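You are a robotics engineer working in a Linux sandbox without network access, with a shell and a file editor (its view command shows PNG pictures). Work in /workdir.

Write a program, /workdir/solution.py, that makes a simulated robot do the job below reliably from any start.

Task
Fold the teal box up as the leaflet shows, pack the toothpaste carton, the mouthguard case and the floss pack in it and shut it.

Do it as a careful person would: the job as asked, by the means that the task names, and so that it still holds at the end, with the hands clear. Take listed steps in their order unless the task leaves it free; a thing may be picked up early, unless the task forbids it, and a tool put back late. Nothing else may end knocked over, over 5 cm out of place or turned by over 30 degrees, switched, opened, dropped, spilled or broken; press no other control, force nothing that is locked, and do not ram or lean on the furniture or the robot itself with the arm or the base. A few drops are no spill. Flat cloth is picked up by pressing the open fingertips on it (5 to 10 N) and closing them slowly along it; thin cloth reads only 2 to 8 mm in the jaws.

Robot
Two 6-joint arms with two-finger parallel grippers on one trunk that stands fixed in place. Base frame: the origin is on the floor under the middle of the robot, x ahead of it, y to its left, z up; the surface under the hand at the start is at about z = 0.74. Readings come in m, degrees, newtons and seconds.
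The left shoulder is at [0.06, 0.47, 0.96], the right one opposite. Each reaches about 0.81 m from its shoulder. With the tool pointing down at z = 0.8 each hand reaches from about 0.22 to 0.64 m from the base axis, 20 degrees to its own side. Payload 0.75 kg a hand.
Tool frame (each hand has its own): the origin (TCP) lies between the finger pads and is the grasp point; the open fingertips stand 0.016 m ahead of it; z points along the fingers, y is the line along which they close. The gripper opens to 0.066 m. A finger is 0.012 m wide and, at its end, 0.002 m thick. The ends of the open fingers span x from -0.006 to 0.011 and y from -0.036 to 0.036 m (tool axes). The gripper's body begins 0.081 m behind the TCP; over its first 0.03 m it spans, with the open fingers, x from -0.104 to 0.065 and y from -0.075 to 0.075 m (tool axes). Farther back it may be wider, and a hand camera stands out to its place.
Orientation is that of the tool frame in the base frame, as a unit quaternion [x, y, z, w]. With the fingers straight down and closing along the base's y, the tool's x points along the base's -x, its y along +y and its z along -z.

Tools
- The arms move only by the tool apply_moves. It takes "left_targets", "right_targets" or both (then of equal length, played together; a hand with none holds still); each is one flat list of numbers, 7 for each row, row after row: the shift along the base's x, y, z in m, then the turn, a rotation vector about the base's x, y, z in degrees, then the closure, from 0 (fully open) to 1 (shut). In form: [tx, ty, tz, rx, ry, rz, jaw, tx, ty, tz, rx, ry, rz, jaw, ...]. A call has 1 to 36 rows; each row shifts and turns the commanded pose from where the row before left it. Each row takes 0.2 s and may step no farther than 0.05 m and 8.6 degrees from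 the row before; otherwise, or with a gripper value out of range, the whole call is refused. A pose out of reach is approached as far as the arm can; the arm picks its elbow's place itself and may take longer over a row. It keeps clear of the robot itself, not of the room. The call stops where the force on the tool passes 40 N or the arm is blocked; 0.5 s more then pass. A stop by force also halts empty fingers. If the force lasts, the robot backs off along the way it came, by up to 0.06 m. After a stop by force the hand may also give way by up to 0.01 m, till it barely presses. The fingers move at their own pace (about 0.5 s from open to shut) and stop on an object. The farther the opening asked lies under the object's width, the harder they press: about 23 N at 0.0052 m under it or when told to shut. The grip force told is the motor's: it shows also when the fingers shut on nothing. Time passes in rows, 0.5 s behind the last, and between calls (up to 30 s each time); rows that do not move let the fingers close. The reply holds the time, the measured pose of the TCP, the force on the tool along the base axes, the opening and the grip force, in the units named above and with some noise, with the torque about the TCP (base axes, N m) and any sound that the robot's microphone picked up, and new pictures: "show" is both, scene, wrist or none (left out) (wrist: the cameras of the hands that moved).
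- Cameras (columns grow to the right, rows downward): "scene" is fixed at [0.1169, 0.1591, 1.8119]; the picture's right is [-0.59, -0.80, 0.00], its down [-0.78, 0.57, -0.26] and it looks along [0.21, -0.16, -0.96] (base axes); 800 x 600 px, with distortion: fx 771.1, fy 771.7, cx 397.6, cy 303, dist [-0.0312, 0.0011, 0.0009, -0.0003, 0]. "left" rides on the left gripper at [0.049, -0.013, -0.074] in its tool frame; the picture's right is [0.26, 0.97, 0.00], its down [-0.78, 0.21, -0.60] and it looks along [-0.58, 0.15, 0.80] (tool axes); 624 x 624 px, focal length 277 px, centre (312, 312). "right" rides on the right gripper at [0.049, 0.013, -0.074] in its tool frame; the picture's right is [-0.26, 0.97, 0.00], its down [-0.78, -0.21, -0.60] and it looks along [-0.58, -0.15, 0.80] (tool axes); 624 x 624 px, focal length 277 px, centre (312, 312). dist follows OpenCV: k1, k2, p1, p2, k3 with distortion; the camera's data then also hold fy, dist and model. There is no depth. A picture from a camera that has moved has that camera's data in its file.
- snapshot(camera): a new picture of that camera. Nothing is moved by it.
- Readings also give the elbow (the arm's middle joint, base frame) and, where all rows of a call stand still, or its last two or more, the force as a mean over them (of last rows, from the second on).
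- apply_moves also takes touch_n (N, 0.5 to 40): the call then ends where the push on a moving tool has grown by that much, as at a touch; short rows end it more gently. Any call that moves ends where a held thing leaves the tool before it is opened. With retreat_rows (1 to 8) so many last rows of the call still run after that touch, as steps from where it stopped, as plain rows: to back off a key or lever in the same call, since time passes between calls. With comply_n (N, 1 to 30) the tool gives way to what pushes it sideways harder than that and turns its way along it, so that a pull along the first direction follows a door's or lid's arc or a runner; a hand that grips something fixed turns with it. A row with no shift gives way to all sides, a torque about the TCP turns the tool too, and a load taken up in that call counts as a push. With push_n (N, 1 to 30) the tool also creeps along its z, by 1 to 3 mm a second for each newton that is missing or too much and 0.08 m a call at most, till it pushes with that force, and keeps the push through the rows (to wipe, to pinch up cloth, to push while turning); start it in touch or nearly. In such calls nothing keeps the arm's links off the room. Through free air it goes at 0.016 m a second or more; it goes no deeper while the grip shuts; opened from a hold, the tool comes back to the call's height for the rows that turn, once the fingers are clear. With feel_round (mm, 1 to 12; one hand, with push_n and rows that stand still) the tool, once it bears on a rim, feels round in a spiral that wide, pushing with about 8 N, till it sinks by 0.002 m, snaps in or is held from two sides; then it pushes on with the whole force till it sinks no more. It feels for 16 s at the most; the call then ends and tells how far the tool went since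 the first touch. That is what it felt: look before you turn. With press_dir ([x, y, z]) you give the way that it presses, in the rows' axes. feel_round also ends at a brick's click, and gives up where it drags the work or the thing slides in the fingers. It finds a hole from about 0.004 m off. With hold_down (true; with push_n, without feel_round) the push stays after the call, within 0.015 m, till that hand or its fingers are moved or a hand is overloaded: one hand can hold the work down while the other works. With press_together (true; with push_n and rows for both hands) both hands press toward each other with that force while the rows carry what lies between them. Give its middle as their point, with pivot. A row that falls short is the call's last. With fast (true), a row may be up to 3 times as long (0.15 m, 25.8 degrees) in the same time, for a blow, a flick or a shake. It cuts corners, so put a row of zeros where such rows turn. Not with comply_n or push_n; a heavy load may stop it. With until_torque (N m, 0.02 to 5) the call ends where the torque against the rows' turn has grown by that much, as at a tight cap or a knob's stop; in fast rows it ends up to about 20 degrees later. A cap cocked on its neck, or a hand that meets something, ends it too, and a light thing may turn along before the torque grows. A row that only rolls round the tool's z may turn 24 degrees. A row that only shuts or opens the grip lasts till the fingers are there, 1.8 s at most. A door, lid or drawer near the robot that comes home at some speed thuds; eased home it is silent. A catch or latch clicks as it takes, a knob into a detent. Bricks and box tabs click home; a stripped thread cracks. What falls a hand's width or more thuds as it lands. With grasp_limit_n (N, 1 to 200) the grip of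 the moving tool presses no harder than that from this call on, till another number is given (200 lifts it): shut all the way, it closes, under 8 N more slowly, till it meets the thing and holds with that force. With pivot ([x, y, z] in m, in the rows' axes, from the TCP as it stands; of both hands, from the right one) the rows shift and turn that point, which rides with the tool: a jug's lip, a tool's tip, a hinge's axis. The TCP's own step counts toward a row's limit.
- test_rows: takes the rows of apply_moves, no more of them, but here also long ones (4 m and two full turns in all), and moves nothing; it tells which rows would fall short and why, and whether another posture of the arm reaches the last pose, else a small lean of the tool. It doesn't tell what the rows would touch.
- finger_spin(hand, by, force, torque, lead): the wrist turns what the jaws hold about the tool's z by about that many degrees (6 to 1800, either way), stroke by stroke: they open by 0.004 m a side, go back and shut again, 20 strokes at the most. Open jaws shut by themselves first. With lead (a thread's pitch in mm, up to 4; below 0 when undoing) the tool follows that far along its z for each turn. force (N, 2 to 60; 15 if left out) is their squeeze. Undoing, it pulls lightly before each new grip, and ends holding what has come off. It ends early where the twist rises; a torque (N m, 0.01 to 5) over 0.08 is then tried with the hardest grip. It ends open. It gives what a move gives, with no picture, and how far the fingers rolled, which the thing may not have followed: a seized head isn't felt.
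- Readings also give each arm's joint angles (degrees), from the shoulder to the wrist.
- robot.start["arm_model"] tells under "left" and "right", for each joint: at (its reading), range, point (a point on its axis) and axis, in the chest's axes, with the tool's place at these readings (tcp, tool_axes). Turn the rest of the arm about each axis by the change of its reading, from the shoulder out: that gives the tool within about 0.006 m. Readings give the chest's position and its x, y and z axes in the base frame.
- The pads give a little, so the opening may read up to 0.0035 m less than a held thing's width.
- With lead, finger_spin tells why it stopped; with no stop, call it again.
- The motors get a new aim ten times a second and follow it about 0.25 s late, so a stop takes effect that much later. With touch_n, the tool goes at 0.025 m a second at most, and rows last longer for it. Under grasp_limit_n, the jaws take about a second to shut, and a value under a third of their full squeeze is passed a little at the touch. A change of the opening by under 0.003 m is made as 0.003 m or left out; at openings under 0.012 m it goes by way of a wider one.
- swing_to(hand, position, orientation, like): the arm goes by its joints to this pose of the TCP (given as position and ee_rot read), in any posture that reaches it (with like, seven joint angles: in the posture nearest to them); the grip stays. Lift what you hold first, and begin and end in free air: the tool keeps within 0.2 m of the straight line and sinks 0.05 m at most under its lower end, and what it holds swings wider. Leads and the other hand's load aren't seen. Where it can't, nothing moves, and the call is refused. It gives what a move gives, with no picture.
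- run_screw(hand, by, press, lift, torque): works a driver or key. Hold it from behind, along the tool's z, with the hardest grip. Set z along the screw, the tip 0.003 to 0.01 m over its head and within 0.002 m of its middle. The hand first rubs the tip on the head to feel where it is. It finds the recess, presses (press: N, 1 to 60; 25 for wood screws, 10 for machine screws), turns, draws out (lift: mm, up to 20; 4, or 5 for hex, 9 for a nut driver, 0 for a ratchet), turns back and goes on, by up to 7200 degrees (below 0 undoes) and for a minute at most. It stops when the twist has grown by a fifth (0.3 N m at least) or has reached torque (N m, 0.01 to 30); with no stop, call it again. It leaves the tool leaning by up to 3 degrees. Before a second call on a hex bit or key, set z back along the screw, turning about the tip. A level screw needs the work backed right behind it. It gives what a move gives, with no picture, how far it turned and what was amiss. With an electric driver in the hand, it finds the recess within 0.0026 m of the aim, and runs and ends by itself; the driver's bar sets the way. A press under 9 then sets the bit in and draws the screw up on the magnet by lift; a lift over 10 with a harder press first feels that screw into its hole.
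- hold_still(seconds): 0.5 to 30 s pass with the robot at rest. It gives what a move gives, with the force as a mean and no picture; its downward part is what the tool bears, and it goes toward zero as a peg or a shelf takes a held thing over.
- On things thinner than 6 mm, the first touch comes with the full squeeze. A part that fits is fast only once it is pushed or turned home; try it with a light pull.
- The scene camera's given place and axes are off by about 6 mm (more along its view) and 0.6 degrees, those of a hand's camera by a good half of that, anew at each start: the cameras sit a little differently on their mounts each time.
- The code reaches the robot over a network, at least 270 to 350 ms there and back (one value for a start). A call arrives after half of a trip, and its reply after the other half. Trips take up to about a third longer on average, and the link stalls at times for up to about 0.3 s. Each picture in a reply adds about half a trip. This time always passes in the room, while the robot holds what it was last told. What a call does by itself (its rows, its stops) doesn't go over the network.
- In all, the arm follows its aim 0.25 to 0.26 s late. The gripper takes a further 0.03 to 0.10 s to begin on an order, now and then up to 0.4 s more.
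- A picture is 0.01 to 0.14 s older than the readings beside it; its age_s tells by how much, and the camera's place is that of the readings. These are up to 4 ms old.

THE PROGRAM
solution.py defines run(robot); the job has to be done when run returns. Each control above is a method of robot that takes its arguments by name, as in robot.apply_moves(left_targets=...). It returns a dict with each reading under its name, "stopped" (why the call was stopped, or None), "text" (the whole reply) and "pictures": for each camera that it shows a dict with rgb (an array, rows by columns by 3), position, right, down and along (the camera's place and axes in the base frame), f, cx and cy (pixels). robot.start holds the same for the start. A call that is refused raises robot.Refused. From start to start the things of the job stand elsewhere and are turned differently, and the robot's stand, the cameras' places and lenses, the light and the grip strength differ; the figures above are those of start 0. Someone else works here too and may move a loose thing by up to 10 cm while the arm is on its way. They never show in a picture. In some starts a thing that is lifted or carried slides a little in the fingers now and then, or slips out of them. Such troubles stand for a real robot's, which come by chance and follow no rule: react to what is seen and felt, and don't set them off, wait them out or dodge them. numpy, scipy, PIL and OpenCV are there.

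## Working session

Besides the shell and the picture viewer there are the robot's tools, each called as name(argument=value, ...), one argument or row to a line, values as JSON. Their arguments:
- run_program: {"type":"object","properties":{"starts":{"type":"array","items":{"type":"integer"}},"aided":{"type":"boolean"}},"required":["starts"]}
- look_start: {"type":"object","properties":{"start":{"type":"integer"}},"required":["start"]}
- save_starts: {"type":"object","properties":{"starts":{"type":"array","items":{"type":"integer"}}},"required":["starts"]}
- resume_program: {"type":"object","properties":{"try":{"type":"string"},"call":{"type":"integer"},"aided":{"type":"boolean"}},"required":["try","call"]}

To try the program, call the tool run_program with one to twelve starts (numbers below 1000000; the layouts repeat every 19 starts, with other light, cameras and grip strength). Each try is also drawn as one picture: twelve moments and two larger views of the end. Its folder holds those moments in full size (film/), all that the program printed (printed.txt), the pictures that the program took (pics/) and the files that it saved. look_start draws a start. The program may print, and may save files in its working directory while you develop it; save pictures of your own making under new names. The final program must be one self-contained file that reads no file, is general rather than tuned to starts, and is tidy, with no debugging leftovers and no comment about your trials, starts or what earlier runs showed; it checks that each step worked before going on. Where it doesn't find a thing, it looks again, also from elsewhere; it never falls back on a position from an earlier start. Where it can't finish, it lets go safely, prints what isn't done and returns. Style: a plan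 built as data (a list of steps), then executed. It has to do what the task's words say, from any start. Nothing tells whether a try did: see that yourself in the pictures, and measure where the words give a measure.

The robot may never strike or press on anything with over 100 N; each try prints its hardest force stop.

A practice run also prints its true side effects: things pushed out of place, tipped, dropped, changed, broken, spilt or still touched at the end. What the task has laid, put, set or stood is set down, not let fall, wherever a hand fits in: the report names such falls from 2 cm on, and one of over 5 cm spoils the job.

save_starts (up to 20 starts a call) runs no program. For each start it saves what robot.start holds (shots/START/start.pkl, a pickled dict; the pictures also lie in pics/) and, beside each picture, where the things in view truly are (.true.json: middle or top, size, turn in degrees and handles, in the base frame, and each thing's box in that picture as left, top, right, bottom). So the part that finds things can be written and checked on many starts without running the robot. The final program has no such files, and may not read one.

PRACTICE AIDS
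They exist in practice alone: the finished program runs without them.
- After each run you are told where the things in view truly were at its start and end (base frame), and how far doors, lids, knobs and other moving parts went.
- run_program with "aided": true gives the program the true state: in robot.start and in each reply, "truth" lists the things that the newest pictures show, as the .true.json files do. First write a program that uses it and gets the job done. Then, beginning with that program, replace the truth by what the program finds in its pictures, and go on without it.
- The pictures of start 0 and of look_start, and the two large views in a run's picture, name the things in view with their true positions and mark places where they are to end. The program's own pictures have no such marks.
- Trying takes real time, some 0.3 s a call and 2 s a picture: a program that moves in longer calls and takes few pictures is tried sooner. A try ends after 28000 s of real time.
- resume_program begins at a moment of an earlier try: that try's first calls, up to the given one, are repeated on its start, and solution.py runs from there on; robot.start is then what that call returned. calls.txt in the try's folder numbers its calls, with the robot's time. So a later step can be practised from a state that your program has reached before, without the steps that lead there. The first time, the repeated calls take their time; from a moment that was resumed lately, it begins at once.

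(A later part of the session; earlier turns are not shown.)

```bash
cd /workdir && cat src/d_rig.py
```

```text
# ---------------------------------------------------------------- moving

DEAD_BAND = np.array([0.15, 1.05, 0.37, 0.12, 0.2, 0.1])
SAG = np.array([0, 0.18, 0.03, 0.3, 0.15, 0])
STIFFNESS = np.array([2.8, 2.85, 5.3, 2.2, 4.0, 1.0])
DOWN = axes(-EZ, EY)


@dataclass
class Way:
    """A place for the middle of the fingertips, the tool's axes, the opening (mm) and the push (N) there."""
    position: np.ndarray
    rotation: np.ndarray
    opening: float = None
    push: np.ndarray = field(default_factory=lambda: np.zeros(3))


class Spot:
    """Axes that lie on the table, in which ways are given in mm."""

    def __init__(self, x, y, yaw):
        self.pose = np.array([x, y, yaw])
        self.frame = placed(turn(EZ * yaw), [x, y, TABLE])

    def __call__(self, point, rotation, opening=None, push=(0, 0, 0)):
        yaw = self.frame[:3, :3]
        return Way(apply(self.frame, np.divide(point, 1000)), yaw @ rotation, opening, yaw @ push)

    def local(self, position):
        return (position - self.frame[:3, 3]) @ self.frame[:3, :3] * 1000


def closure(opening):
    return float(np.clip(1 - opening / OPEN, 0, 1))


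def row_between(start, end):
    """The shift and turn from one frame to another, and how many rows they take."""
    row = np.r_[end[:3, 3] - start[:3, 3], turn_between(start[:3, :3], end[:3, :3])]
    return row, max(1, np.linalg.norm(row[:3]) / 0.0495, np.linalg.norm(row[3:]) / 8.5)


class Arm:
    """Turns ways into rows, making up for the joints' friction, sag and reading errors."""

    def __init__(self, hand, tracker, reading):
        self.hand, self.tracker, self.slack, self.rise = hand, tracker, np.zeros(6), 0
        self.read(reading)
        self.settle()
        self.opening = self.width

    def read(self, reading):
        joints = np.array(reading[self.hand + "_joint angles"])[[0, 1, 3, 4, 5, 6]] * JOINT_SIGN[self.hand]
        tool, joint_axes, points = forward(self.hand, joints)
        slopes = np.cross(joint_axes, tool[:3, 3] - points)
        miss = reading[self.hand + "_position"] - tool[:3, 3]
        self.joints = joints + np.degrees(slopes @ np.linalg.solve(slopes.T @ slopes + 0.01 * np.eye(3), miss))
        self.tracker.arm_moved(self.hand, self.joints)
        self.width = self.tracker.width[self.hand] = reading[self.hand + "_grip_width"] * 1000
        self.squeeze = reading[self.hand + "_finger_force"]
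        self.force = np.array(reading[self.hand + "_contact_force"])

    def command_for(self, joints, push):
        tool, joint_axes, points = forward(self.hand, joints)
        wind_up = np.cross(joint_axes, apply(tool, FINGERTIP) - points) @ push / STIFFNESS
        return forward(self.hand, joints + wind_up + self.slack - SAG * gravity_torques(self.hand, joints))[0]

    def push_for(self, shift):
        """The push on the fingertips that makes the joints give by this much."""
        tool, joint_axes, points = forward(self.hand, self.joints)
        levers = np.cross(joint_axes, apply(tool, FINGERTIP) - points)
        return np.linalg.solve(levers.T @ (levers * np.radians(1 / STIFFNESS)[:, None]), shift)

    def bearable(self, push, most):
        """The push, cut back so that the force which the robot reads, friction included, stays under most."""
        tool, joint_axes, points = forward(self.hand, self.goal)
        slopes = np.hstack([np.cross(joint_axes, tool[:3, 3] - points), joint_axes])
        friction = np.linalg.lstsq(slopes, STIFFNESS * self.slack, rcond=0.02)[0][:3]
        return next((part * push for part in np.linspace(1, 0.45, 12)
                     if np.linalg.norm(part * push + friction) <= most), 0.45 * push)

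    def settle(self):
        """Take the arm's present place as the one that its command stands for."""
        self.goal, self.push, self.rise = self.joints, np.zeros(3), 0
        self.command = self.command_for(self.goal, self.push)

    def slacken(self):
        """The robot has dropped its push, so the command is the one that just holds the arm where it is."""
        self.command = forward(self.hand, self.joints - SAG * gravity_torques(self.hand, self.joints))[0]

    def hold(self):
        """A plan that stays at the goal with the push that is wanted there."""
        return [(self.command_for(self.goal, self.push), self.opening)]

    def way_at(self, joints):
        tool = self.tracker.tool(self.hand, joints)
        return Way(apply(tool, FINGERTIP) - self.rise * EZ, tool[:3, :3])

    def here(self):
        return self.way_at(self.joints)

    def joints_for(self, way, near):
        error, shift = self.tracker.x[JOINTS[self.hand]], self.tracker.x[SHIFT[self.hand]]
        tool = placed(way.rotation, way.position + self.rise * EZ - way.rotation @ FINGERTIP - shift)
        return inverse(self.hand, tool, near + error) - error

    def posture(self, way):
        """The joint angles for a way with the forearm and the hand least rolled."""
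        return self.joints_for(way, np.array([0, 0, 90, 0, 60, 0.0]))

    def plan(self, ways, step, degrees, most):
        """The commanded frames and openings, one for each row, that lead through the ways."""
        frames, openings, start = [self.command], [self.opening], self.way_at(self.goal)
        for way in ways:
            push, opening = self.push, self.opening
            widening = 0 if way.opening is None else way.opening - opening
            shift, swing = way.position - start.position, turn_between(start.rotation, way.rotation)
            count = int(np.ceil(max(1, np.linalg.norm(shift) * 1000 / step, np.linalg.norm(swing) / degrees,
                                    abs(widening) / step, np.linalg.norm(way.push - push) / 7) - 1e-6))
            for part in np.arange(1, count + 1) / count:
                between = Way(start.position + shift * part, turn(swing * part) @ start.rotation)
                joints = self.joints_for(between, self.goal)
                self.slack = np.clip(self.slack + 10 * (joints - self.goal), -DEAD_BAND, DEAD_BAND)
                self.goal, self.opening = joints, opening + widening * part
                self.push = self.bearable(push + (way.push - push) * part, most)
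                command = self.command_for(joints, self.push)
                repeats = int(np.ceil(row_between(frames[-1], command)[1]))
                frames += [command] * repeats
                openings += [self.opening] * repeats
            start = way
        # The fingers follow their orders a row sooner than the arm does.
        return list(zip(frames[1:] + frames[-1:] * int(openings[-1] != openings[-2]), openings))

    def rows(self, plan):
        rows = []
        for command, opening in plan:
            row, lengths = row_between(self.command, command)
            self.command = nudged(self.command, row / lengths)
            rows += [*map(float, np.round(row / lengths, 7)), closure(opening)]
        return rows


class Rig:
    """The robot with its cameras."""

    BERTHS = {"left": [(0.27, 0.55), (0.12, 0.2), (0.2, 0.92)], "right": [(0.27, -0.5), (0.12, -0.2), (0.2, -0.92)]}

    def __init__(self, robot):
        self.robot, self.tracker = robot, Tracker()
        self.arms = {hand: Arm(hand, self.tracker, robot.start) for hand in HANDS}
        self.parked = self.choose_berths(Picture("scene", robot.start["pictures"]["scene"]))
        self.reply, self.seen, self.clicks, self.places, self.attempt = robot.start, None, 0, {}, 0

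    def choose_berths(self, picture):
        """The ways at which the arms hide least of the table from the scene camera."""
        box, things = (cuboid(range(220, 521, 20), range(*ys, 20), (760,)) for ys in ((-180, 420), (-520, -200)))

        def hidden(ways):
            self.tracker.joints = {hand: self.arms[hand].posture(way) for hand, way in ways.items()}
            shares = [self.tracker.hidden(picture, picture.frame[:3, 3], area).mean() for area in (box, things)]
            return round(10 * shares[0] + shares[1])

        left, right = ([Way(np.array([x, y, TABLE + 0.29]), axes(-EZ, np.sign(y) * EX)) for x, y in self.BERTHS[hand]]
                       for hand in HANDS)
        best = min(({"left": one, "right": other} for one in left for other in right), key=hidden)
        self.tracker.joints = {hand: arm.joints for hand, arm in self.arms.items()}
        return best

    def call(self, control, **arguments):
        self.reply = getattr(self.robot, control)(**arguments)
        self.clicks += str(self.reply.get("heard")).count("click")
        if "left_position" in self.reply:
            for arm in self.arms.values():
                arm.read(self.reply)
        return self.reply

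    def play(self, plans, holding=False, **options):
        """Send each hand's planned rows. Raises Trouble if they are stopped, unless only card has slipped."""
        done = 0
        while part := range(done, min(max(map(len, plans.values())), done + 36)):
            targets = {hand + "_targets": self.arms[hand].rows([plan[min(i, len(plan) - 1)] for i in part])
                       for hand, plan in plans.items()}
            stopped = self.call("apply_moves", **targets, **options)["stopped"]
            done, options = part.stop, {}
            if stopped and "left the tool" in stopped and not holding:
                row = re.search(r"row (\d+)", stopped)
                done = part[int(row[1]) - 1 if row else -1]
                for hand, arm in self.arms.items():
                    arm.slacken()
                    plans.setdefault(hand, arm.hold())
            elif stopped:
                for arm in self.arms.values():
                    arm.slack = np.zeros(6)
                    arm.settle()
                raise Trouble(stopped)
            elif any(float(metres) > 0.006 or float(angle) > 8 for metres, angle in
                     re.findall(r"short by ([\d.]+) m and ([\d.]+) degrees", self.reply["text"])):
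                for hand in plans:
                    self.arms[hand].settle()
                raise Trouble("a place is out of reach")

    def move(self, step=40, degrees=7.5, pressing=False, holding=False, most=None, options=None, **ways):
        """Lead one or both hands through their ways."""
        most = most or max(25, 32 - 2 * self.attempt)
        self.play({hand: self.arms[hand].plan(ways[hand], step, degrees, most) for hand in ways}, holding, **(options or {}))
        if not pressing:
            for hand in ways:
                self.arms[hand].settle()

    def press(self, **ways):
        """Bear down with each way's push, finding the true height of what lies under the fingers by feel."""
        for _ in range(5):
            self.move(step=4, pressing=True, **{hand: [way] for hand, way in ways.items()})
            misses = {hand: self.arms[hand].here().position[2] - way.position[2] for hand, way in ways.items()}
            note(self, "press " + " ".join(f"{m*1000:.1f}/{self.arms[h].force[2]:.0f}" for h, m in misses.items()))
            if max(map(abs, misses.values())) < 0.0015:
                return
            for hand, miss in misses.items():
                self.arms[hand].rise += miss
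        raise Trouble("the card is not under the fingers")

    def lead(self, hand, way, most=12):
        """Go to a way against the card's spring, pushing as much harder as it takes."""
        arm = self.arms[hand]
        push = arm.push
        for _ in range(3):
            self.move(step=10, degrees=5, pressing=True, **{hand: [Way(way.position, way.rotation, way.opening, push)]})
            lag = way.position - arm.here().position
            if np.linalg.norm(lag) < 0.004:
                return
            push = push + 0.7 * arm.push_for(lag)
            push = push * min(1, most / np.linalg.norm(push))

    def bear(self, hand):
        """Push on where the hand is, as hard as the robot's force limit lets it."""
        arm = self.arms[hand]
        way = arm.way_at(arm.goal)
        for _ in range(4):
            spare = 36.5 - np.linalg.norm(arm.force)
            if spare < 2.5:
                return
            way.push = arm.push + unit(arm.push) * 0.75 * min(spare, 12)
            try:
                self.move(pressing=True, most=np.inf, **{hand: [way]})
            except Trouble:
                return

    def follow(self, steps, **manner):
        """Like move, for a list of steps that each give a way for every moving hand."""
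        self.move(**{hand: [step[hand] for step in steps] for hand in steps[0]}, **manner)

    def grip(self, hand, opening, limit=200):
        """Move the fingers alone. If the robot drops its push as they let go, take it up again."""
        arm = self.arms[hand]
        force, arm.opening = np.linalg.norm(arm.force), opening
        self.play({hand: [(arm.command, opening)]}, grasp_limit_n=limit)
        if arm.push.any() and np.linalg.norm(arm.force) < min(5, force - 3):
            note(self, "dropped")
            arm.slacken()
            self.play({hand: arm.hold() * 2})

    def wait(self, seconds):
        self.call("hold_still", seconds=seconds)

    def picture(self, camera):
        return Picture(camera, self.call("snapshot", camera=camera)["pictures"][camera])

    def look(self, camera):
        self.seen = self.picture(camera)
        return self.tracker.update(self.seen)

    def check(self, camera):
        if self.look(camera) < 0.6:
            raise Trouble("the box is not where it was")

    def box(self):
        return Spot(*self.tracker.x[POSE])

    def travel(self, **ways):
        """Go to a way over the top of everything on the table."""
        routes = {}
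        for hand, way in ways.items():
            here = self.arms[hand].here()
            height = max(TABLE + 0.12, (self.tracker.rim()[:, 2].max() + 0.04) * (hand == "left"))
            up, over = (np.r_[w.position[:2], max(w.position[2], height)] for w in (here, way))
            routes[hand] = [Way(up, here.rotation), Way(over, way.rotation, way.opening), way]
            roll = self.arms[hand].posture(way)[5] - self.arms[hand].joints[5]
            if np.linalg.norm(turn_between(here.rotation, way.rotation)) > 140 or abs(roll) > 170:
                routes[hand].insert(1, Way((up + over) / 2, DOWN))
        self.move(**routes)

    def park(self, *hands):
        """Clear the scene camera's view."""
        away = {hand: self.parked[hand] for hand in hands
                if np.linalg.norm(self.arms[hand].here().position - self.parked[hand].position) > 0.03}
        if away:
            self.travel(**away)
```

```bash
cd /workdir && sed -n 1,330p src/e_steps.py
```

```text
# ---------------------------------------------------------------- the steps

def lean(x, y):
    """The fingers' direction when the hand leans by these angles toward X and toward Y."""
    return unit([-sin(x) / cos(x), -sin(y) / cos(y), -1])


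def find_box(rig, turns=range(-45, 46, 3)):
    """Take a clear look at the box from above, searching the table if it isn't where it was."""
    rig.park(*HANDS)
    if rig.look("scene") < 0.7:
        rig.tracker.search(rig.seen, turns)
        if rig.tracker.update(rig.seen) < 0.6:
            raise Trouble("the box is not in sight")


def get_ready(rig):
    for hand in HANDS:
        picture = Picture(hand, rig.robot.start["pictures"][hand])
        rig.tracker.mount[hand] = fit_mount(picture, rig.arms[hand].width)[0]
    rig.park(*HANDS)
    rig.tracker.x[POSE] = 0.35, 0.15, 0
    rig.tracker.search(rig.picture("scene"), range(-180, 180, 3))
    find_box(rig)


# Where along the box each hand presses to slide it, and how it is held.
ON_BLANK = {"left": (160, axes(lean(0, 10), EX)), "right": (-155, axes(lean(0, -30), -EX))}
ON_TRAY = {"left": (190, axes(lean(0, 10), EY)), "right": (0, axes(lean(0, -12), EY))}


def slide_box(rig, goal):
    """Press a fingertip of each hand on the card and draw the box to its place."""
    spots = ON_TRAY if rig.tracker.angle("front wall") > 45 else ON_BLANK
    for _ in range(4):
        start, miss = rig.box(), goal - rig.box().pose
        if np.hypot(*miss[:2]) < 0.012 and abs(miss[2]) < 4:
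            return
        points = {hand: (np.clip(1000 * (0.3 - start((0, y, 0), DOWN).position[0]), 0, 55), y) for hand, (y, _) in spots.items()}
        if np.linalg.norm(start((*points["right"], 0), DOWN).position[:2] - SHOULDER["right"][:2]) > 0.66:
            points, miss = {"left": points["left"]}, np.array([min(miss[0], 0), 0.6 * miss[1], 0])

        def ways(part, height, press=0):
            spot = Spot(*(start.pose + part * miss))
            return {hand: Way(spot((*point, height), DOWN).position, spots[hand][1], 0, -press * EZ)
                    for hand, point in points.items()}

        rig.travel(**ways(0, 65))
        rig.check("left")
        rig.follow([ways(0, 12)], step=15)
        rig.press(**ways(0, 4, 6))
        rig.follow([ways(part, 4, 6) for part in np.linspace(0, 1, int(2 + np.abs(miss * [120, 120, 0.6]).max()))]
                   + [ways(1, 4), ways(1, 30)], step=15)
        rig.tracker.x[POSE] += miss
        rig.tracker.may_have_slid(15)
        find_box(rig)
    raise Trouble("the box does not slide to its place")


@dataclass
class Flap:
    """A panel that lies flat, and how to take it: at a point of its crease, from which it reaches outward."""
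    name: str
    hand: str
    point: tuple
    outward: tuple
    width: float
    closing: int
    heel: float = 13


def rest_after(angle):
    """The angle to which a crease springs back."""
    return max(0, 0.63 * (angle - 10))


class Folder:
    """A hand astride a crease: its inner fingertip pins the card down, its outer one works the panel."""

    def __init__(self, rig, flap):
        self.rig, self.flap, self.arm = rig, flap, rig.arms[flap.hand]
        self.outward, self.point = np.array([*flap.outward, 0.0]), np.array([*flap.point, 0.0])
        self.wide, self.rest = min(OPEN, flap.width + flap.heel), rig.tracker.angle(flap.name)
        self.home = rig.box().pose

    def way(self, behind, tilt, gap, press=0, up=0, opening=None):
        """The inner fingertip so far behind the crease, and the outer one a gap from it, raised by the tilt."""
        across = cos(tilt) * self.outward + sin(tilt) * EZ
        tool = axes(sin(tilt) * self.outward - cos(tilt) * EZ, self.flap.closing * across)
        heel = self.point - (behind + 2.5) * self.outward + (max(3, -gap * sin(tilt)) + up) * EZ
        return self.rig.box()(heel + (2.5 + gap / 2) * across, tool, opening or gap, -press * EZ)

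    def go(self, *ways, **manner):
        self.rig.move(**{self.flap.hand: ways}, pressing=True, **manner)

    def anchor(self, behind):
        """Correct the box's place by the inner fingertip, which is known to be so far behind the crease."""
        box, here = self.rig.box(), self.arm.here()
        heel = here.position - self.flap.closing * here.rotation[:, 1] * (self.arm.width / 2 + 2.5) / 1000
        miss = (box.local(heel) - self.point) @ self.outward + behind + 2.5
        self.rig.tracker.x[:2] += (box.frame[:3, :3] @ self.outward)[:2] * miss / 1000

    def sight(self):
        """Come down over the panel and look at it on the way."""
        hand = self.flap.hand
        self.rig.travel(**{hand: self.way(8, -5, self.wide, up=105)})
        self.rig.check(hand)
        self.rig.move(**{hand: [self.way(8, -5, self.wide, up=25 + self.flap.width * sin(self.rest))]}, step=20)
        self.rig.look(hand)

    def undo_creep(self):
        if np.hypot(*(self.rig.box().pose - self.home)[:2]) > 0.018:
            note(self.rig, "crept")
            find_box(self.rig)
            slide_box(self.rig, self.home)
            self.sight()

    def let_go(self, behind, tilt):
        """Open up, see where the card has slid to, and stand astride the panel again."""
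        gap = min(OPEN, self.arm.width + 3)
        self.rig.grip(self.flap.hand, gap)
        self.go(self.way(behind, tilt, gap, up=6), self.way(behind, tilt, max(gap, 45), up=6), step=12)
        self.rig.tracker.expect(self.flap.name, self.rest, 12)
        self.rig.tracker.may_have_slid(12)
        self.rig.look("scene")
        self.go(self.way(4, tilt, OPEN, up=6), self.way(4, 0, OPEN, up=6), step=12)
        note(self.rig, f"rest {self.rest:.0f}")

    def stroke(self):
        """Pinch the panel by its edge and tip it up for as long as the pinch holds."""
        self.undo_creep()
        start, wide, length = self.rest, self.wide, self.flap.width * cos(self.rest)
        behind, low, level = wide - length, -np.degrees(5.5 / wide), -np.degrees(2.1 / wide)
        clear = min(behind - 5, wide - self.flap.width - 3)
        self.go(self.way(clear, low, OPEN, up=5), self.way(clear, low, wide, up=3), self.way(clear, low, wide),
                self.way(clear, low, wide, 4), self.way(behind + 4, low, wide, 4), step=6)
        self.anchor(behind)
        self.go(self.way(behind + 2, level, wide, 4))
        pin = 20 if start < 2 else 17
        self.go(self.way(behind + 2, level, wide, pin))
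        narrowest = length - 10 - start / 5
        self.rig.grip(self.flap.hand, narrowest, 8)
        gap = self.arm.width + 1.5
        behind = gap - length
        self.anchor(behind)
        line = f"w {self.arm.width:.1f} P{-self.arm.push[2]:.0f}"
        for tilt in (2, 8, 11, 14, 17, 24, 33, 42):
            self.go(self.way(behind + 5 + tilt / 8, tilt, gap, pin - tilt / 12, opening=narrowest), degrees=1.5 if tilt < 20 else 3)
            line += f" {tilt}:{self.arm.width:.0f}/{self.arm.squeeze:.0f}"
            if self.arm.squeeze < 2.5:
                break
            self.rest = max(self.rest, rest_after(start + 1.2 * tilt + 2 - 0.7 * (gap - self.arm.width - 3)))
        self.rig.wait(0.5)
        note(self.rig, line)
        self.let_go(behind + 5 + tilt / 8 + (self.arm.width - gap) / 2, tilt)

    def pin(self, behind):
        self.undo_creep()
        self.rig.tracker.expect(self.flap.name, 75, 15)
        self.go(self.way(behind, 3, OPEN, up=4), step=12)
        self.rig.press(**{self.flap.hand: self.way(behind, 3, OPEN, 8)})

    def unpin(self, behind, tilt):
        """Give the crease a moment to set, and let the panel spring back."""
        self.rig.wait(1)
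        gap = self.arm.width + 3
        self.rig.grip(self.flap.hand, gap)
        self.go(self.way(behind, tilt, gap, 10), self.way(behind, tilt / 2, 40, 10), self.way(behind, 0, OPEN, 6),
                self.way(behind, 0, OPEN, up=5), step=8)
        self.arm.settle()
        self.rest = 70
        self.rig.tracker.may_have_slid(15)

    def sweep(self, bend, behind=8):
        """Draw the panel upright with the outer finger and bend it on. Returns whether it came along."""
        self.pin(behind)
        line = "sweep"
        for gap in (44, 26, 7, 0, 7):
            self.go(self.way(behind, 0, gap, 15, opening=self.arm.opening), degrees=5)
            self.rig.grip(self.flap.hand, gap, 14 if gap else 8)
            line += f" {self.arm.width:.0f}/{self.arm.squeeze:.0f}"
            if not 1.5 < self.arm.width < max(gap + 8, 30):
                note(self.rig, line + " NO")
                length = self.arm.width - behind
                self.rest = np.clip(np.degrees(np.arccos(min(1, length / self.flap.width))), 15, 32) if length > 0 else 3
                self.let_go(behind + (self.arm.width - gap) / 2, 0)
                self.sight()
                return False
        self.go(self.way(behind, bend, gap, 15), degrees=5)
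        note(self.rig, line + f" {self.arm.width:.0f}/{self.arm.squeeze:.0f}")
        self.unpin(behind, bend)
        return True

    def stand_up(self, bend):
        """Stroke the panel until it is steep enough to be swept upright."""
        for count in range(1, 13):
            ripe = self.rest >= 18 or count % 4 == 0
            self.stroke()
            if ripe and self.sweep(bend):
                return
        raise Trouble(f"the {self.flap.name} does not lift")

    def bend_over(self, behind):
        """Lay the raised panel over until it is nearly flat on the card behind its crease."""
        self.pin(behind)
        line = "over"
        for tilt, gap in ((15, OPEN), (20, 45), (35, 30), (42, 18), (42, 5)):
            self.go(self.way(behind, tilt, gap, 15), step=4, degrees=4, options={"grasp_limit_n": 14})
            line += f" {self.arm.width:.0f}/{self.arm.squeeze:.0f}/P{-self.arm.push[2]:.0f}"
        note(self.rig, line)
        self.unpin(behind, tilt)


def measure(rig, name, low=0, high=120):
    """The angle of a crease as the scene camera sees it."""
    find_box(rig)
    angles = np.arange(low, high + 1, 2.0)
    scores = rig.tracker.scan(rig.seen, name, angles)
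    angle = np.median(angles[scores > scores.max() - 3])
    rig.tracker.expect(name, angle, 3)
    note(rig, f"measured {name} {angle}")
    return angle


def fold_up(rig, flap, goal, behind=None):
    """Raise a flat panel and bend it so far over that it rests at the goal."""
    if rig.tracker.doubt(flap.name) > 8 and measure(rig, flap.name) < 55:
        rig.tracker.expect(flap.name, 10, 12)
    folder = Folder(rig, flap)
    if folder.rest >= goal:
        return
    folder.sight()
    if folder.rest < 55:
        folder.stand_up(46 if behind else 18)
    if behind:
        rig.look("scene")
        folder.bend_over(behind)
    for ear in (name for name in NAMES if PANELS[name][0] == flap.name):
        rig.tracker.expect(ear, -5, 5)
    if measure(rig, flap.name) < goal:
        rig.tracker.expect(flap.name, rig.tracker.angle(flap.name), 10)
        raise Trouble(f"the {flap.name} does not stand up")


FAR_SIDE = Flap("far side", "left", (86.5, 35), (1, 0), 53, 1)
NEAR_SIDE = Flap("near side", "left", (-86.5, 35), (-1, 0), 53, -1)


def hold_down(rig, hand, point, tool, press=10):
    """Pin the card with shut fingers until let_up."""
    box = rig.box()
    rig.travel(**{hand: box((*point, 70), tool, 0)})
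    rig.check(hand)
    box = rig.box()
    rig.move(step=15, **{hand: [box((*point, 12), tool, 0)]})
    rig.press(**{hand: box((*point, 4), tool, 0, -press * EZ)})


def let_up(rig, hand):
    here = rig.arms[hand].here()
    rig.move(step=15, **{hand: [here, Way(here.position + 0.03 * EZ, here.rotation)]})


def turn_ear(rig, hand, name, goal):
    """Take the ear between the fingers from above and turn it about its crease."""
    tracker, index = rig.tracker, NAMES.index(name)
    sx, sy = np.sign(PANELS[name][3][0])

    def way(angle, up=0, opening=None):
        x = tracker.x.copy()
        x[2 + index], x[2 + PARENT[index]] = angle, np.interp(angle, (50, 110), (81, 88))
        frame = tracker.frames(x)[index]
        tool = frame[:3, :3] @ axes(-sx * EX, -sy * EZ)
        return Way(apply(frame, np.array([sx * 120, sy * 120, 0]) / 1000) + up * EZ / 1000, tool, opening)

    start = max(0, tracker.angle(name))
    rig.travel(**{hand: way(start, 90, 50)})
    rig.look(hand)
    rig.move(**{hand: [way(start, 31)]})
    rig.check(hand)
    rig.move(step=15, pressing=True, **{hand: [way(start, 31, 36), way(start)]})
    tracker.expect(name, 88, 12)
    rig.grip(hand, 0, 20)
    if not 1.2 < rig.arms[hand].width < 6:
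        raise Trouble(f"the {name} is not between the fingers")
    rig.move(step=12, pressing=True, **{hand: [way(angle) for angle in np.linspace(start, goal, 20)]})
    rig.wait(2)
    rig.move(step=12, pressing=True, **{hand: [way(angle) for angle in np.linspace(goal, 90, 8)]})
    rig.grip(hand, 24)
    rig.move(step=20, **{hand: [way(90, 45)]})
    note(rig, "let go")
    tracker.expect(PANELS[name][0], 84, 4)
    tracker.may_have_slid(5)


def fold_ears(rig, end, goal, bend):
    hand, holder, point = ("right", "left", (0, 200)) if end == "front" else ("left", "right", (0, -165))
    names = [f"{side} {end} ear" for side in ("far", "near")]
    for attempt in range(3):
        for name in names:
            if rig.tracker.doubt(name) > 8:
                measure(rig, name, -10, 130)
        todo = [name for name in names if rig.tracker.angle(name) < goal]
        if not todo:
            return
        hold_down(rig, holder, point, axes(lean(0, 20 * np.sign(point[1])), EY))
        for name in todo:
            turn_ear(rig, hand, name, bend + 5 * attempt)
        let_up(rig, holder)
    raise Trouble(f"the {end} ears do not stay in")


INNER_WALL = Flap("inner wall", "right", (0, -136.4), (0, -1), 50.3, -1, heel=11)


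def lift_inner_wall(rig):
    """Stroke the inner wall until a finger fits under it."""
    folder = Folder(rig, INNER_WALL)
    if folder.rest < 30:
        folder.sight()
        for _ in range(8):
            start = folder.rest
            folder.stroke()
            if start >= 20 or folder.rest >= 32:
                break
        rig.tracker.expect("inner wall", 35, 12)
        rig.park("right")
```

```bash
cd /workdir && sed -n 330,600p src/e_steps.py
```

```text
def astride_front(rig, y, z, gap, slant):
    """The right hand at the front wall, its inner fingertip at y and z."""
    across = np.array([0, cos(slant), sin(slant)])
    return rig.box()(np.array([ROLL_X, y, z]) - across * gap / 2, axes(lean(0, -slant), across), gap)


def on_floor(rig, y, z, press=0):
    return rig.box()((0, y, z), axes(lean(0, 40), EY), 0, -press * EZ)


def roll_front_wall(rig):
    """Scoop the wall up with one finger and draw its inner part down over the ears with the other."""
    arm, rolled_before = rig.arms["right"], rig.tracker.angle("wall top") > 20
    start, *path = (FROM_ABOVE if rolled_before else FROM_BELOW) + ROLL_IN
    hold_down(rig, "left", (0, 42), axes(lean(0, 40), EY), 14)
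    rig.travel(right=astride_front(rig, start[0], start[1] + 50, *start[2:]))
    rig.look("right")
    rig.move(step=12, right=[astride_front(rig, *start)])
    rig.grip("right", start[2], 15)
    rig.tracker.expect("front wall", 50, 12)
    for place in path:
        way = astride_front(rig, *place)
        rig.lead("right", way, 10)
        if place in ROLL_IN:
            rig.tracker.expect("wall top", 30, 12)
        note(rig, f"{place} w={arm.width:.0f}/{arm.squeeze:.0f} lag={(1000*(way.position-arm.here().position)[1:]).round()} P={arm.push[1:].round()} F={arm.force.round()}")
    rig.move(step=15, left=[rig.arms["left"].here(), on_floor(rig, 100, 75)])
    rig.grip("right", 0)
    note(rig, f"squeezed w={arm.width:.1f} f={arm.squeeze}")
    if not 7.7 < arm.width < 31:
        rig.tracker.expect("wall top", 5, 12)
        rig.tracker.expect("inner wall", 35 if arm.width > 4.5 else 3, 12)
        raise Trouble("the inner wall is not rolled in")
    rig.grip("right", 12)
    for name, angle in (("front wall", 90), ("wall top", 57), ("inner wall", 120), ("near side", 88), ("far side", 88),
                        ("near front ear", 90), ("far front ear", 90)):
        rig.tracker.expect(name, angle, 2)
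    rig.tracker.may_have_slid(5)


def leave_front_wall(rig):
    """Draw the right hand out of a wall that springs open, with the box pinned so that it doesn't come along."""
    for name in ("front wall", "wall top", "inner wall"):
        rig.tracker.expect(name, min(rig.tracker.angle(name), 50), 12)
    _, y, z = rig.box().local(rig.arms["right"].here().position)
    if y > -95 and z < 65:
        if rig.box().local(rig.arms["left"].here().position)[2] > 20:
            let_up(rig, "left")
            rig.travel(left=on_floor(rig, 42, 70))
        rig.move(step=15, left=[on_floor(rig, 42, 12)])
        rig.press(left=on_floor(rig, 42, 4, 10))
        rig.move(step=10, degrees=5, right=[astride_front(rig, *place) for place in ROLL_OUT if place[1] > z])
        let_up(rig, "left")


def click_tabs(rig):
    """Press on the top of the rolled wall while the right hand lines its tabs up with their slots."""
    def way(z, press=0, y=-70.5):
        return rig.box()((-62, y, z), axes(lean(-20, 15), EX), 0, -press * EZ)

    def press_down():
        rig.move(pressing=True, left=[way(56, 13)])
        rig.bear("left")

    clicks = rig.clicks
    rig.travel(left=way(120, y=30))
    for z in (110, 78):
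        rig.move(step=20, left=[way(z)])
        rig.look("left")
    rig.move(step=6, left=[way(64)])
    rig.press(left=way(59, 6))
    press_down()
    for squeeze in (14, 8, 20, 14):
        note(rig, f"pressed {rig.arms['left'].push} {rig.arms['left'].force}".replace("pressed", "bore"))
        if rig.clicks > clicks:
            break
        rig.move(pressing=True, left=[way(57, 5)])
        rig.grip("right", 0, squeeze)
        note(rig, f"squeezed {rig.arms['right'].width:.1f}")
        press_down()
        rig.grip("right", 13)
        rig.bear("left")
        rig.wait(1)
    let_up(rig, "left")
    rig.move(left=[way(120, y=30)])
    if rig.clicks == clicks:
        raise Trouble("the tabs do not click in")
    rig.grip("right", 50)
    rig.move(step=20, right=[astride_front(rig, -48, 75, 50, 0)])
    for name in NAMES[1:3] + ["near front ear", "far front ear", "front wall", "wall top", "inner wall"]:
        rig.tracker.expect(name, 90, 0.7)
    rig.tracker.may_have_slid(8)


def lock_front_wall(rig):
    if rig.tracker.angle("wall top") < 80:
        lift_inner_wall(rig)
        try:
            roll_front_wall(rig)
            click_tabs(rig)
        except Trouble:
            leave_front_wall(rig)
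            raise
    find_box(rig)


FLAP = Flap("flap", "left", (0, 273.1), (0, 1), 45.5, 1)
FAR_WING = Flap("far wing", "left", (82.2, 198), (1, 0), 45.2, 1)
NEAR_WING = Flap("near wing", "left", (-82.2, 198), (-1, 0), 45.2, -1)


def on_lid(rig, name, point, back, lid, flap=55):
    """Where a point of the lid, a wing or the flap is in the box's axes at these angles of their creases."""
    x = rig.tracker.x.copy()
    x[[2 + NAMES.index(crease) for crease in ("back wall", "lid", "flap")]] = back, lid, flap
    return rig.box().local(apply(rig.tracker.frames(x)[NAMES.index(name)], np.divide(point, 1000)))


def raise_back_wall(rig):
    """Lift the lid by a wing until the back wall stands."""
    def way(back, lid, up=0, opening=None):
        point = on_lid(rig, "near wing", (-110, 189, 0), back, lid)
        return rig.box()(point + up * EZ, axes(lean(0, 8 - 0.46 * (back + lid)), -EX), opening)

    hold_down(rig, "right", (50, 5), axes(lean(0, -20), EY))
    rig.travel(left=way(0, 0, 75, 40))
    rig.look("left")
    rig.move(step=20, left=[way(0, 0, 32)])
    rig.look("left")
    rig.move(step=15, pressing=True, left=[way(0, 0)])
    rig.grip("left", 0, 12)
    if not 1.2 < rig.arms["left"].width < 6:
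        raise Trouble("the wing is not between the fingers")
    for angles in ((15, 3), (35, 6), (55, 6), (68, 6), (78, 5), (60, 4), (42, 2)):
        rig.move(step=15, pressing=True, left=[way(*angles)], options={"show": "both"})
        note(rig, f"{angles} w={rig.arms['left'].width:.1f}")
    rig.grip("left", 24)
    note(rig, "opened")
    here = rig.arms["left"].here()
    rig.move(step=20, left=[Way(here.position - 0.06 * here.rotation[:, 2], here.rotation)])
    let_up(rig, "right")
    rig.tracker.expect("back wall", 38, 12)
    rig.tracker.expect("lid", 0, 12)
    rig.tracker.expect("back wall", measure(rig, "back wall", 0, 70), 9)


def push_box(rig, y):
    """Push the open box over to where the left hand can reach its front."""
    def way(spot, gap):
        return spot((0, -82 - gap, 20), axes(lean(0, -35), -EX), OPEN)

    find_box(rig)
    start, end = rig.box(), Spot(rig.box().pose[0], y, 0)
    if start.pose[1] < y - 0.02:
        rig.travel(right=way(start, 35))
        rig.move(step=10, right=[way(start, 0), way(end, 0), way(end, 35)])
        rig.tracker.x[POSE] = end.pose
        rig.tracker.may_have_slid(15)
        find_box(rig)
    if rig.box().pose[1] < y - 0.02:
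        raise Trouble("the box does not slide to its place")


def shut_lid(rig):
    def pin(y, z, press=0):
        tool = turn(EZ * 20) @ axes(lean(0, -61), EY)
        return rig.box()((25, y, z) - 9 * tool[:, 1], tool, 18, -press * EZ)

    def on_top(back, lid, reach, slant, aside=1, gap=0, press=0):
        away = np.interp(slant, (-5, 25), (20, 0))
        tool = turn(-EX * slant) @ turn(-EY * away) @ DOWN
        point = on_lid(rig, "lid", (25 - 50 * aside, 129.6 + reach, -2 - 5 * sin(away)), back, lid)
        return rig.box()(point - tool[:, 1] * gap / 2, tool, gap, -press * EZ)

    def tuck(lid, flap, depth):
        reach = np.interp(flap, (48, 100), (106, 95))
        span = (on_lid(rig, "flap", (0, 273.1 + depth, -1.5), 87, lid, flap) - on_lid(rig, "lid", (0, 129.6 + reach, -2), 87, lid))
        way = on_top(87, lid, reach, np.degrees(np.arctan2(span[2], -span[1])), 1, min(OPEN, np.linalg.norm(span)))
        way.push = 2 * EY
        return way

    def push(way):
        rig.move(step=10, degrees=5, pressing=True, left=[way])
        lag = (way.position - rig.arms["left"].here().position) * 1000
        note(rig, f"lid lag={lag.round()} w={rig.arms['left'].width:.0f}/{way.opening:.0f}")
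        if np.linalg.norm(lag) > 16:
            raise Trouble("the lid jams")
        gone.append(way)

    rig.travel(left=rig.box()((-25, -20, 120), turn(-EY * 20) @ DOWN, 0))
    rig.check("left")
    gone = [on_top(20, 0, 122, 52, 0)]
    rig.travel(left=Way(gone[0].position + [0, 0.07, 0.02], gone[0].rotation, 0), right=pin(-130, 90))
    rig.look("right")
    rig.move(step=15, right=[pin(-80, 70)])
    rig.look("right")
    for name, angle in (("back wall", 45), ("lid", 40), ("flap", 60)):
        rig.tracker.expect(name, angle, 12)
    try:
        rig.move(step=8, right=[pin(-72, 62)])
        rig.press(right=pin(-72, 56, 12))
        rig.move(left=gone)
        for place in ((45, 8, 122, 52), (62, 18, 122, 50), (75, 16, 70, 50), (85, 16, 35, 50), (92, 20, 30, 48),
                      (92, 32, 35, 45), (91, 45, 42, 42), (90, 55, 50, 40)):
            push(on_top(*place, aside=0))
        push(on_top(88, 56, 104, 40, gap=OPEN))
        for place in ((57, 48, 29), (58, 75, 29), (60, 98, 29), (63, 110, 29), (69, 113, 28), (75, 112, 26), (81, 110, 22)):
            push(tuck(*place))
        push(on_top(87, 82, 95, 15, gap=OPEN))
        push(on_top(87, 86, 100, 15, gap=30))
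    except Trouble:
        rig.move(step=12, degrees=5, left=gone[::-1])
        raise
    finally:
        rig.move(step=15, right=[pin(-72, 57), pin(-84, 68), pin(-130, 90)])
    push(on_top(87, 92, 105, 10))
    push(on_top(87, 93, 105, 10, press=3))
    let_up(rig, "left")
    rig.wait(3)
    rig.tracker.may_have_slid(6)
    rig.look("right")
    rig.tracker.expect("back wall", 87, 12)
    angles = np.arange(68, 100, 2)
    lid = angles[rig.tracker.scan(rig.seen, "lid", angles).argmax()]
    find_box(rig)
    strip = rig.box()(cuboid(range(-60, 61, 5), (-58, -52, -46), (57,)) * 1000, DOWN).position
    covered = sample(rig.seen.teal, rig.seen.project(rig.tracker.camera(rig.seen), strip)).mean()
    note(rig, f"shut? lid {lid} covered {covered:.2f}")
    if lid < 85 or covered < 0.8:
        rig.tracker.expect("back wall", 45, 12)
        raise Trouble("the lid does not stay shut")


ROLL_X = 50
FROM_BELOW = [(-205, 7, 0, 45), (-174, 8, 0, 45), (-160, 22, 0, 45), (-148, 45, 10, 45), (-125, 68, 30, 45),
              (-100, 82, 48, 45), (-76, 91, 56, 45), (-54, 85, 56, 45), (-44, 71, 50, 30)]
FROM_ABOVE = [(-100, 88, 62, 45), (-68, 86, 62, 45), (-39, 86, 62, 45)]
ROLL_IN = [(-43, 56, 44, 20), (-44, 43, 39, 10), (-47, 33, 34, 0), (-53, 25, 27, 0), (-58, 17, 21, 0)]
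ROLL_OUT = [(-47, 33, 34, 0), (-44, 56, 43, 20), (-39, 86, 62, 45), (-68, 86, 62, 45), (-100, 100, 62, 45), (-100, 140, 62, 45)]


def back_off(rig):
    """Take the load off the hands, loosen their hold and draw them back."""
    for hand, arm in rig.arms.items():
        here = arm.here()
        if here.position[2] < TABLE + 0.11:
            try:
                rig.move(**{hand: [here]})
                rig.grip(hand, min(OPEN, arm.width + 35) if arm.width > 1.5 else 0)
                rig.move(step=12, **{hand: [Way(here.position - 0.07 * here.rotation[:, 2], here.rotation)]})
            except Trouble:
                arm.settle()
    rig.tracker.may_have_slid(15)
```

```bash
cd /workdir && cat src/e_things.py src/f_plan.py src/c_work.py
```

```text
# ---------------------------------------------------------------- the things to pack

HAND_CORNERS = np.vstack([cuboid((-35, 35), (-75, 0, 75), (-111, -78)), cuboid((-125, -30), (-25, 25), (-150, -85)),
                          cuboid((30, 67), (-28, 28), (-105, -72)), cuboid((-15, 30), (-58, 58), (-43,))])
LOOKOUTS = [(0.33, -0.3), (0.46, -0.33), (0.33, -0.08), (0.44, -0.14)]
SIDINGS = [(0.53, -0.39, 90), (0.42, -0.44, 0), (0.3, -0.33, 90), (0.52, -0.51, 0), (0.54, -0.3, 0)]


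def sight(rig, camera, thing):
    """Look for a thing with one camera, and note its place if it shows."""
    rig.look(camera)
    pose = Finder(rig.seen, rig.tracker.camera(rig.seen), thing).find(rig.places.get(thing.name))
    if pose is not None:
        rig.places[thing.name] = pose
    note_thing(rig, camera, thing, pose)
    return pose is not None


def locate(rig, thing):
    """Find a thing from above or, failing that, with the right hand's camera."""
    rig.park(*HANDS)
    if sight(rig, "scene", thing):
        return
    last_seen = [np.clip(rig.places[thing.name][:2], (0.3, -0.5), (0.46, -0.12))] if thing.name in rig.places else []
    for x, y in last_seen + LOOKOUTS:
        rig.travel(right=Way(np.array([x, y, TABLE + 0.2]), DOWN, OPEN))
        if sight(rig, "right", thing):
            return
    raise Trouble(f"the {thing.name} is not in sight")


def grasp(pose, leaning, up=0, opening=None, back=0):
    """The fingertips on both sides of a thing whose pose is (x, y, heading), the hand leaning along and across it."""
    along = lean(-leaning[0], leaning[1])
    height = 7 + 22 * abs(sin(leaning[1])) + up
    return Spot(*pose)(height * EZ + back * along / along[2], axes(along, EY), opening)


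def strain(arm, way):
    """How near a way brings the joints to their ends, and the hand to the table, the robot or what stands behind."""
    joints = arm.posture(way)
    x, _, z = apply(forward(arm.hand, joints)[0], HAND_CORNERS).T
    behind = max(0.51, way.position[0] + 0.05)
    room = 1000 * np.min([z - TABLE - 0.015, x - 0.135, np.maximum(x - 0.18, z - 0.833),
                          (behind - x) * cos(31) + (z - TABLE) * sin(31)])
    play = np.r_[joints - JOINT_LOW, JOINT_HIGH - joints, joints[4] - 15, joints[2] - 40].min()
    return 6 * max(0, 14 - room) + 12 * max(0, 5 - play) + max(0, abs(joints[5]) - 100)


def choose_grasp(rig, thing, goals):
    """The easiest leaning of the hand, its turn against the thing, and its place and heading at one of the goals."""
    arm, pose, choices = rig.arms["right"], rig.places[thing.name], []
    variety = np.random.default_rng(rig.attempt)
    for leaning in ((along, across) for along in range(-14, 43, 7) for across in (0, -6, 6, -12, 12, -20, 20)):
        takes = [(turned, max(strain(arm, grasp(pose + EZ * turned, leaning, up)) for up in (0, 40)))
                 for turned in range(0, 360, 90 if thing.size[0] < OPEN - 10 else 180)]
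        puts = [(goal + EZ * turned, 8 * rank + strain(arm, grasp(goal + EZ * turned, leaning)))
                for rank, goal in enumerate(goals) for turned in (0, 180)]
        cost = abs(leaning[0]) + abs(leaning[1]) * (1 + thing.size[1] / 25) + variety.uniform(0, 40 * rig.attempt)
        choices += [(cost + take[1] + put[1] + swing / 30, leaning, take[0], put[0]) for take in takes for put in puts
                    if (swing := abs(wrap(put[0][2] - pose[2] - take[0]))) < 135]
    return min(choices, key=lambda choice: choice[0])[1:]


def carry(rig, thing, goals, height):
    """Pick a thing up and set it down at one of the goals (x, y, heading), passing so high over the table."""
    arm, top = rig.arms["right"], thing.size[2] + 3
    for _ in range(2):
        leaning, take, end = choose_grasp(rig, thing, goals())
        rig.travel(right=grasp(rig.places[thing.name] + EZ * take, leaning, top, OPEN, 115 - top))
        if not sight(rig, "right", thing):
            raise Trouble(f"the {thing.name} is not where it was")
    pose, width = rig.places[thing.name], thing.size[take % 180 == 0]
    note(rig, f"grasp {thing.name} {leaning} {take} {end}")
    for back in (35, 0):
        rig.move(step=15, right=[grasp(pose + EZ * take, leaning, top, min(OPEN, width + 20), back)])
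        if not sight(rig, "right", thing) or np.abs(wrap(rig.places[thing.name] - pose) * [50, 50, 0.07]).max() > 1:
            raise Trouble(f"the {thing.name} has moved")
        pose = rig.places[thing.name]
    rig.move(step=12, right=[grasp(pose + EZ * take, leaning, up) for up in (top, 0)])
    rig.grip("right", 0, 8)
    note(rig, f"holds {arm.width:.1f} {arm.squeeze}")
    if not 0.7 * width < arm.width < width + 6:
        raise Trouble(f"the {thing.name} is not between the fingers")
    floor = 3 * (height > 50)
    rig.move(step=1.5 if leaning[1] else 4, right=[grasp(pose + EZ * take, leaning, 12)])
    rig.move(step=20, degrees=6, holding=True, right=[grasp(pose + EZ * take, leaning, height), grasp(end, leaning, height)])
    if arm.width < 0.7 * width:
        raise Trouble(f"the {thing.name} has slipped out")
    rig.move(step=10, holding=True, right=[grasp(end, leaning, floor - 1)])
    note(rig, f"down {arm.width:.1f} {arm.squeeze} lag {(grasp(end, leaning, floor - 1).position - arm.here().position) * 1000}")
    rig.grip("right", min(OPEN, arm.width + 10))
    rig.move(step=15, right=[grasp(end, leaning, 62), grasp(end, leaning, 85, OPEN)])
    rig.places[thing.name] = end - EZ * take
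    if not sight(rig, "right", thing):
        raise Trouble(f"the {thing.name} is not where it was put")


def is_aside(thing, pose):
    x, y, _ = thing.footprint(pose).T
    return np.all((0.24 < x) & (x < 0.59) & (y < np.where((0.335 < x) & (x < 0.475), -0.385, -0.26)))


def set_aside(rig, thing, height=40):
    """Move a thing out of the way of the blank and the hands, to where it is easy to take."""
    for other in THINGS:
        if other is thing or other.name not in rig.places:
            locate(rig, other)
    if is_aside(thing, rig.places[thing.name]):
        return
    others = np.vstack([[*other.footprint(rig.places[other.name]), rig.places[other.name]]
                        for other in THINGS if other is not thing])[:, :2]
    free = [siding for siding in np.array(SIDINGS) if is_aside(thing, siding) and
            np.linalg.norm(others[:, None] - [*thing.footprint(siding)[:, :2], siding[:2]], axis=2).min() > 0.035]
    if not free:
        raise Trouble(f"there is no room to put the {thing.name} aside")
    note(rig, f"free {len(free)}")
    carry(rig, thing, lambda: free, height)


def place_in_box(rig, thing):
    box = rig.box()
    return np.array([*box((*thing.place[:2], 0), DOWN).position[:2], box.pose[2] + thing.place[2]])


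def is_packed(rig, thing):
    x, y, _ = rig.box().local(thing.footprint(rig.places[thing.name])).T
    astray = np.linalg.norm((rig.places[thing.name] - place_in_box(rig, thing))[:2])
    return astray < 0.012 and np.abs(x).max() < 78 and -60 < y.min() and y.max() < 73


def pack(rig, thing):
    find_box(rig)
    locate(rig, thing)
    if not is_packed(rig, thing):
        leaning = choose_grasp(rig, thing, [place_in_box(rig, thing)])[0]
        if max(map(abs, leaning)) > 14:
            set_aside(rig, thing, 72)
        carry(rig, thing, lambda: [place_in_box(rig, thing)], 72)
    if not is_packed(rig, thing):
        raise Trouble(f"the {thing.name} is not in its place in the box")


# ---------------------------------------------------------------- the plan

# What is to be done, where the box has to lie for it (x, y, yaw), the step and its arguments.
PLAN = [
    ("find the blank", None, get_ready),
    ("clear the toothpaste carton away", None, set_aside, TOOTHPASTE),
    ("clear the mouthguard case away", None, set_aside, MOUTHGUARD),
    ("clear the floss pack away", None, set_aside, FLOSS),
    ("fold the far side up", (0.345, 0.13, 0), fold_up, FAR_SIDE, 74, 28),
    ("fold the near side up", (0.405, 0.13, 8), fold_up, NEAR_SIDE, 74, 28),
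    ("fold the back ears in", (0.355, 0.045, 0), fold_ears, "back", 84, 168),
    ("fold the front ears in", (0.345, -0.015, 0), fold_ears, "front", 72, 152),
    ("lift the edge of the front wall", None, lift_inner_wall),
    ("roll the front wall over the ears and click it in", None, lock_front_wall),
    ("crease the lid's flap", (0.345, -0.04, 0), fold_up, FLAP, 40),
    ("crease the far wing", (0.345, -0.04, 0), fold_up, FAR_WING, 85, 30),
    ("crease the near wing", (0.405, -0.04, 0), fold_up, NEAR_WING, 85, 30),
    ("raise the back wall", (0.335, -0.02, 0), raise_back_wall),
    ("pack the toothpaste carton", None, pack, TOOTHPASTE),
    ("pack the mouthguard case", None, pack, MOUTHGUARD),
    ("pack the floss pack", None, pack, FLOSS),
    ("push the box within the left hand's reach", None, push_box, 0.1),
    ("shut the lid", None, shut_lid),
]
ATTEMPTS = 6


def carry_out(rig, place, step, *arguments):
    """Try a step until its own checks pass. Returns what went wrong last, or None."""
    for rig.attempt in range(ATTEMPTS):
        try:
            if rig.attempt:
                find_box(rig)
            if place:
                slide_box(rig, place)
            return step(rig, *arguments)
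        except (Trouble, rig.robot.Refused) as trouble:
            reason = str(trouble)
            note_trouble(rig, trouble)
            back_off(rig)
    return reason


def run(robot):
    rig = Rig(robot)
    for done, (words, *step) in enumerate(PLAN):
        if reason := carry_out(rig, *step):
            print(f"Could not {words}: {reason}.")
            print("Not done:", "; ".join(words for words, *_ in PLAN[done:]) + ".")
            return
    print("The box is folded, packed and shut.")


def cuboid(xs, ys, zs):
    return np.array([(x, y, z) for x in xs for y in ys for z in zs]) / 1000


@dataclass
class Thing:
    """Something to pack: its size (mm), its hue, and its place in the box (X, Y and turn)."""
    name: str
    size: tuple
    hue: float
    place: tuple
    labelled: bool = True

    def outlines(self):
        """Points in its own axes whose hulls are its surroundings, its body, its colour and its white label."""
        x, y, z = np.multiply(self.size, (0.5, 0.5, 1))
        around = cuboid((-x - 6, x + 6), (-y - 6, y + 6), (0, z))
        if self.labelled:
            return [around, cuboid((-x, x), (-y, y), (0, z)), cuboid((-x, x), (-y, y), (0.45 * z, z)),
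                    cuboid((-x, x), (-y, -0.08 * y), (z,))]
        circle = np.column_stack([cos(np.arange(0, 360, 15)), sin(np.arange(0, 360, 15))])
        ring = np.sign(circle) * np.abs(circle) ** 0.6 * (x, y)
        body = np.array([(*(scale * point), level * z) for point in ring
                         for scale, level in ((0.9, 0.1), (1, 0.35), (1, 0.65), (0.85, 0.95))]) / 1000
        return [around, body, body]

    def footprint(self, pose):
        return apply(Spot(*pose).frame, self.outlines()[1])


TOOTHPASTE = Thing("toothpaste carton", (118, 34, 27), 358, (0, 42, 0))
MOUTHGUARD = Thing("mouthguard case", (70, 56, 25), 26, (24, -16, 90), labelled=False)
FLOSS = Thing("floss pack", (50, 46, 20), 132, (-42, -13, 0))
THINGS = (TOOTHPASTE, MOUTHGUARD, FLOSS)


class Finder:
    """Fits a thing's outline and colours to a picture."""

    def __init__(self, picture, camera, thing):
        self.picture, self.camera, self.thing, self.outlines = picture, camera, thing, thing.outlines()
        hue, self.saturation, self.value = cv2.split(cv2.cvtColor(picture.rgb.astype(np.float32), cv2.COLOR_RGB2HSV))
        near = np.abs(wrap(hue - thing.hue)) < (24 if thing is FLOSS else 13)
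        self.colour = (near & (self.saturation > 0.36) & (self.value > 35)).astype(np.uint8)

    def blobs(self):
        """The middles of the coloured patches of a fitting size, as points over the table."""
        patches = cv2.morphologyEx(self.colour, cv2.MORPH_CLOSE, np.ones((5, 5)))
        _, _, stats, middles = cv2.connectedComponentsWithStats(patches)
        for area, middle in zip(stats[1:, 4], middles[1:]):
            ray = self.camera[:3, :3] @ [*(middle - self.picture.centre) / self.picture.focal, 1]
            depth = (TABLE + self.thing.size[2] / 1000 - self.camera[2, 3]) / min(ray[2], -1e-3)
            x, y, _ = self.camera[:3, 3] + depth * ray
            share = area * (1000 * depth / self.picture.focal[0]) ** 2 / np.prod(self.thing.size[:2])
            if 0.12 < share < 3 and 0.12 < x < 0.66 and -0.65 < y < 0.3:
                yield x, y

    def fit(self, seeds):
        """The best pose near the seeds, and the share of the thing's colour that shows there."""
        nearby = cuboid(*[np.array([-1, 1]) * (self.thing.size[0] / 2 + 30)] * 2, (0, 30))
        corners = self.picture.project(self.camera, apply(Spot(*seeds[0]).frame, nearby))
        low, high = np.clip([corners.min(0), corners.max(0)], 0, self.colour.shape[::-1]).astype(int)
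        if min(high - low) < 12:
            return np.array(seeds[0]), 0
        zoom = 200 / max(high - low)
        colour, saturation, value, clear = (
            cv2.resize(image[low[1]:high[1], low[0]:high[0]].astype(np.float32), None, fx=zoom, fy=zoom)
            for image in (self.colour, self.saturation, self.value, np.maximum(self.picture.clear, self.colour)))
        ground = np.median(value[clear >= np.median(clear)])
        white = np.clip((value / ground - 1.05) / 0.25, -0.3, 0.7) * (saturation < 0.3)
        glare = (value > 240) * (1 - colour)
        gains = np.array([0 * colour, -0.5 * colour, 0.7 * colour, colour - 0.3 + 0.5 * glare, white - colour]) * clear

        def drawn(pose):
            canvas = np.zeros(colour.shape, np.uint8)
            for label, points in enumerate(self.outlines, 1):
                pixels = (self.picture.project(self.camera, apply(Spot(*pose).frame, points)) - low + 0.5) * zoom - 0.5
                cv2.fillConvexPoly(canvas, cv2.convexHull(np.int32(16 * pixels)), label, shift=4)
            return canvas

        def score(pose):
            return np.take_along_axis(gains, drawn(pose)[None], 0).sum()

        def climb(pose, sizes):
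            best = score(pose), tuple(pose)
            for size in sizes:
                last = None
                while best != last:
                    last = best
                    for step in size * np.vstack([np.diag([0.001, 0.001, 2]), -np.diag([0.001, 0.001, 2])]):
                        if (gain := score(best[1] + step)) > best[0]:
                            best = gain, tuple(best[1] + step)
            return best

        rough = sorted(climb(seed, (6,)) for seed in seeds)[-3:]
        pose = np.array(max(climb(pose, (3, 1.5, 0.7, 0.35)) for _, pose in rough)[1])
        middle = self.picture.project(self.camera, np.array([*pose[:2], TABLE + 0.02]))
        if pose[0] > 0.655 or np.any(np.abs(middle - self.picture.centre) > self.picture.centre - 15):
            return pose, 0
        canvas = drawn(pose)
        painted, hidden = colour[canvas == 3], np.maximum(1 - clear, 1.5 * glare)[canvas == 3]
        stray = colour[canvas == 1].sum()
        return pose, (painted.sum() - stray) / max(1, len(painted) - 0.5 * hidden.sum())

    def find(self, known=None):
        """The thing's pose (x, y, yaw), or None if it doesn't show."""
        if known is not None:
            pose, share = self.fit([known + EZ * yaw for yaw in ((0,) if self.thing.labelled else (0, 45, -45, 90))])
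            if share > 0.5:
                return pose
        turns = range(0, 360 if self.thing.labelled else 180, 20)
        fits = [self.fit([(x, y, yaw) for yaw in turns]) for x, y in self.blobs()]
        pose, share = max(fits, key=lambda fit: fit[1], default=(None, 0))
        return pose if share > 0.35 else None
```

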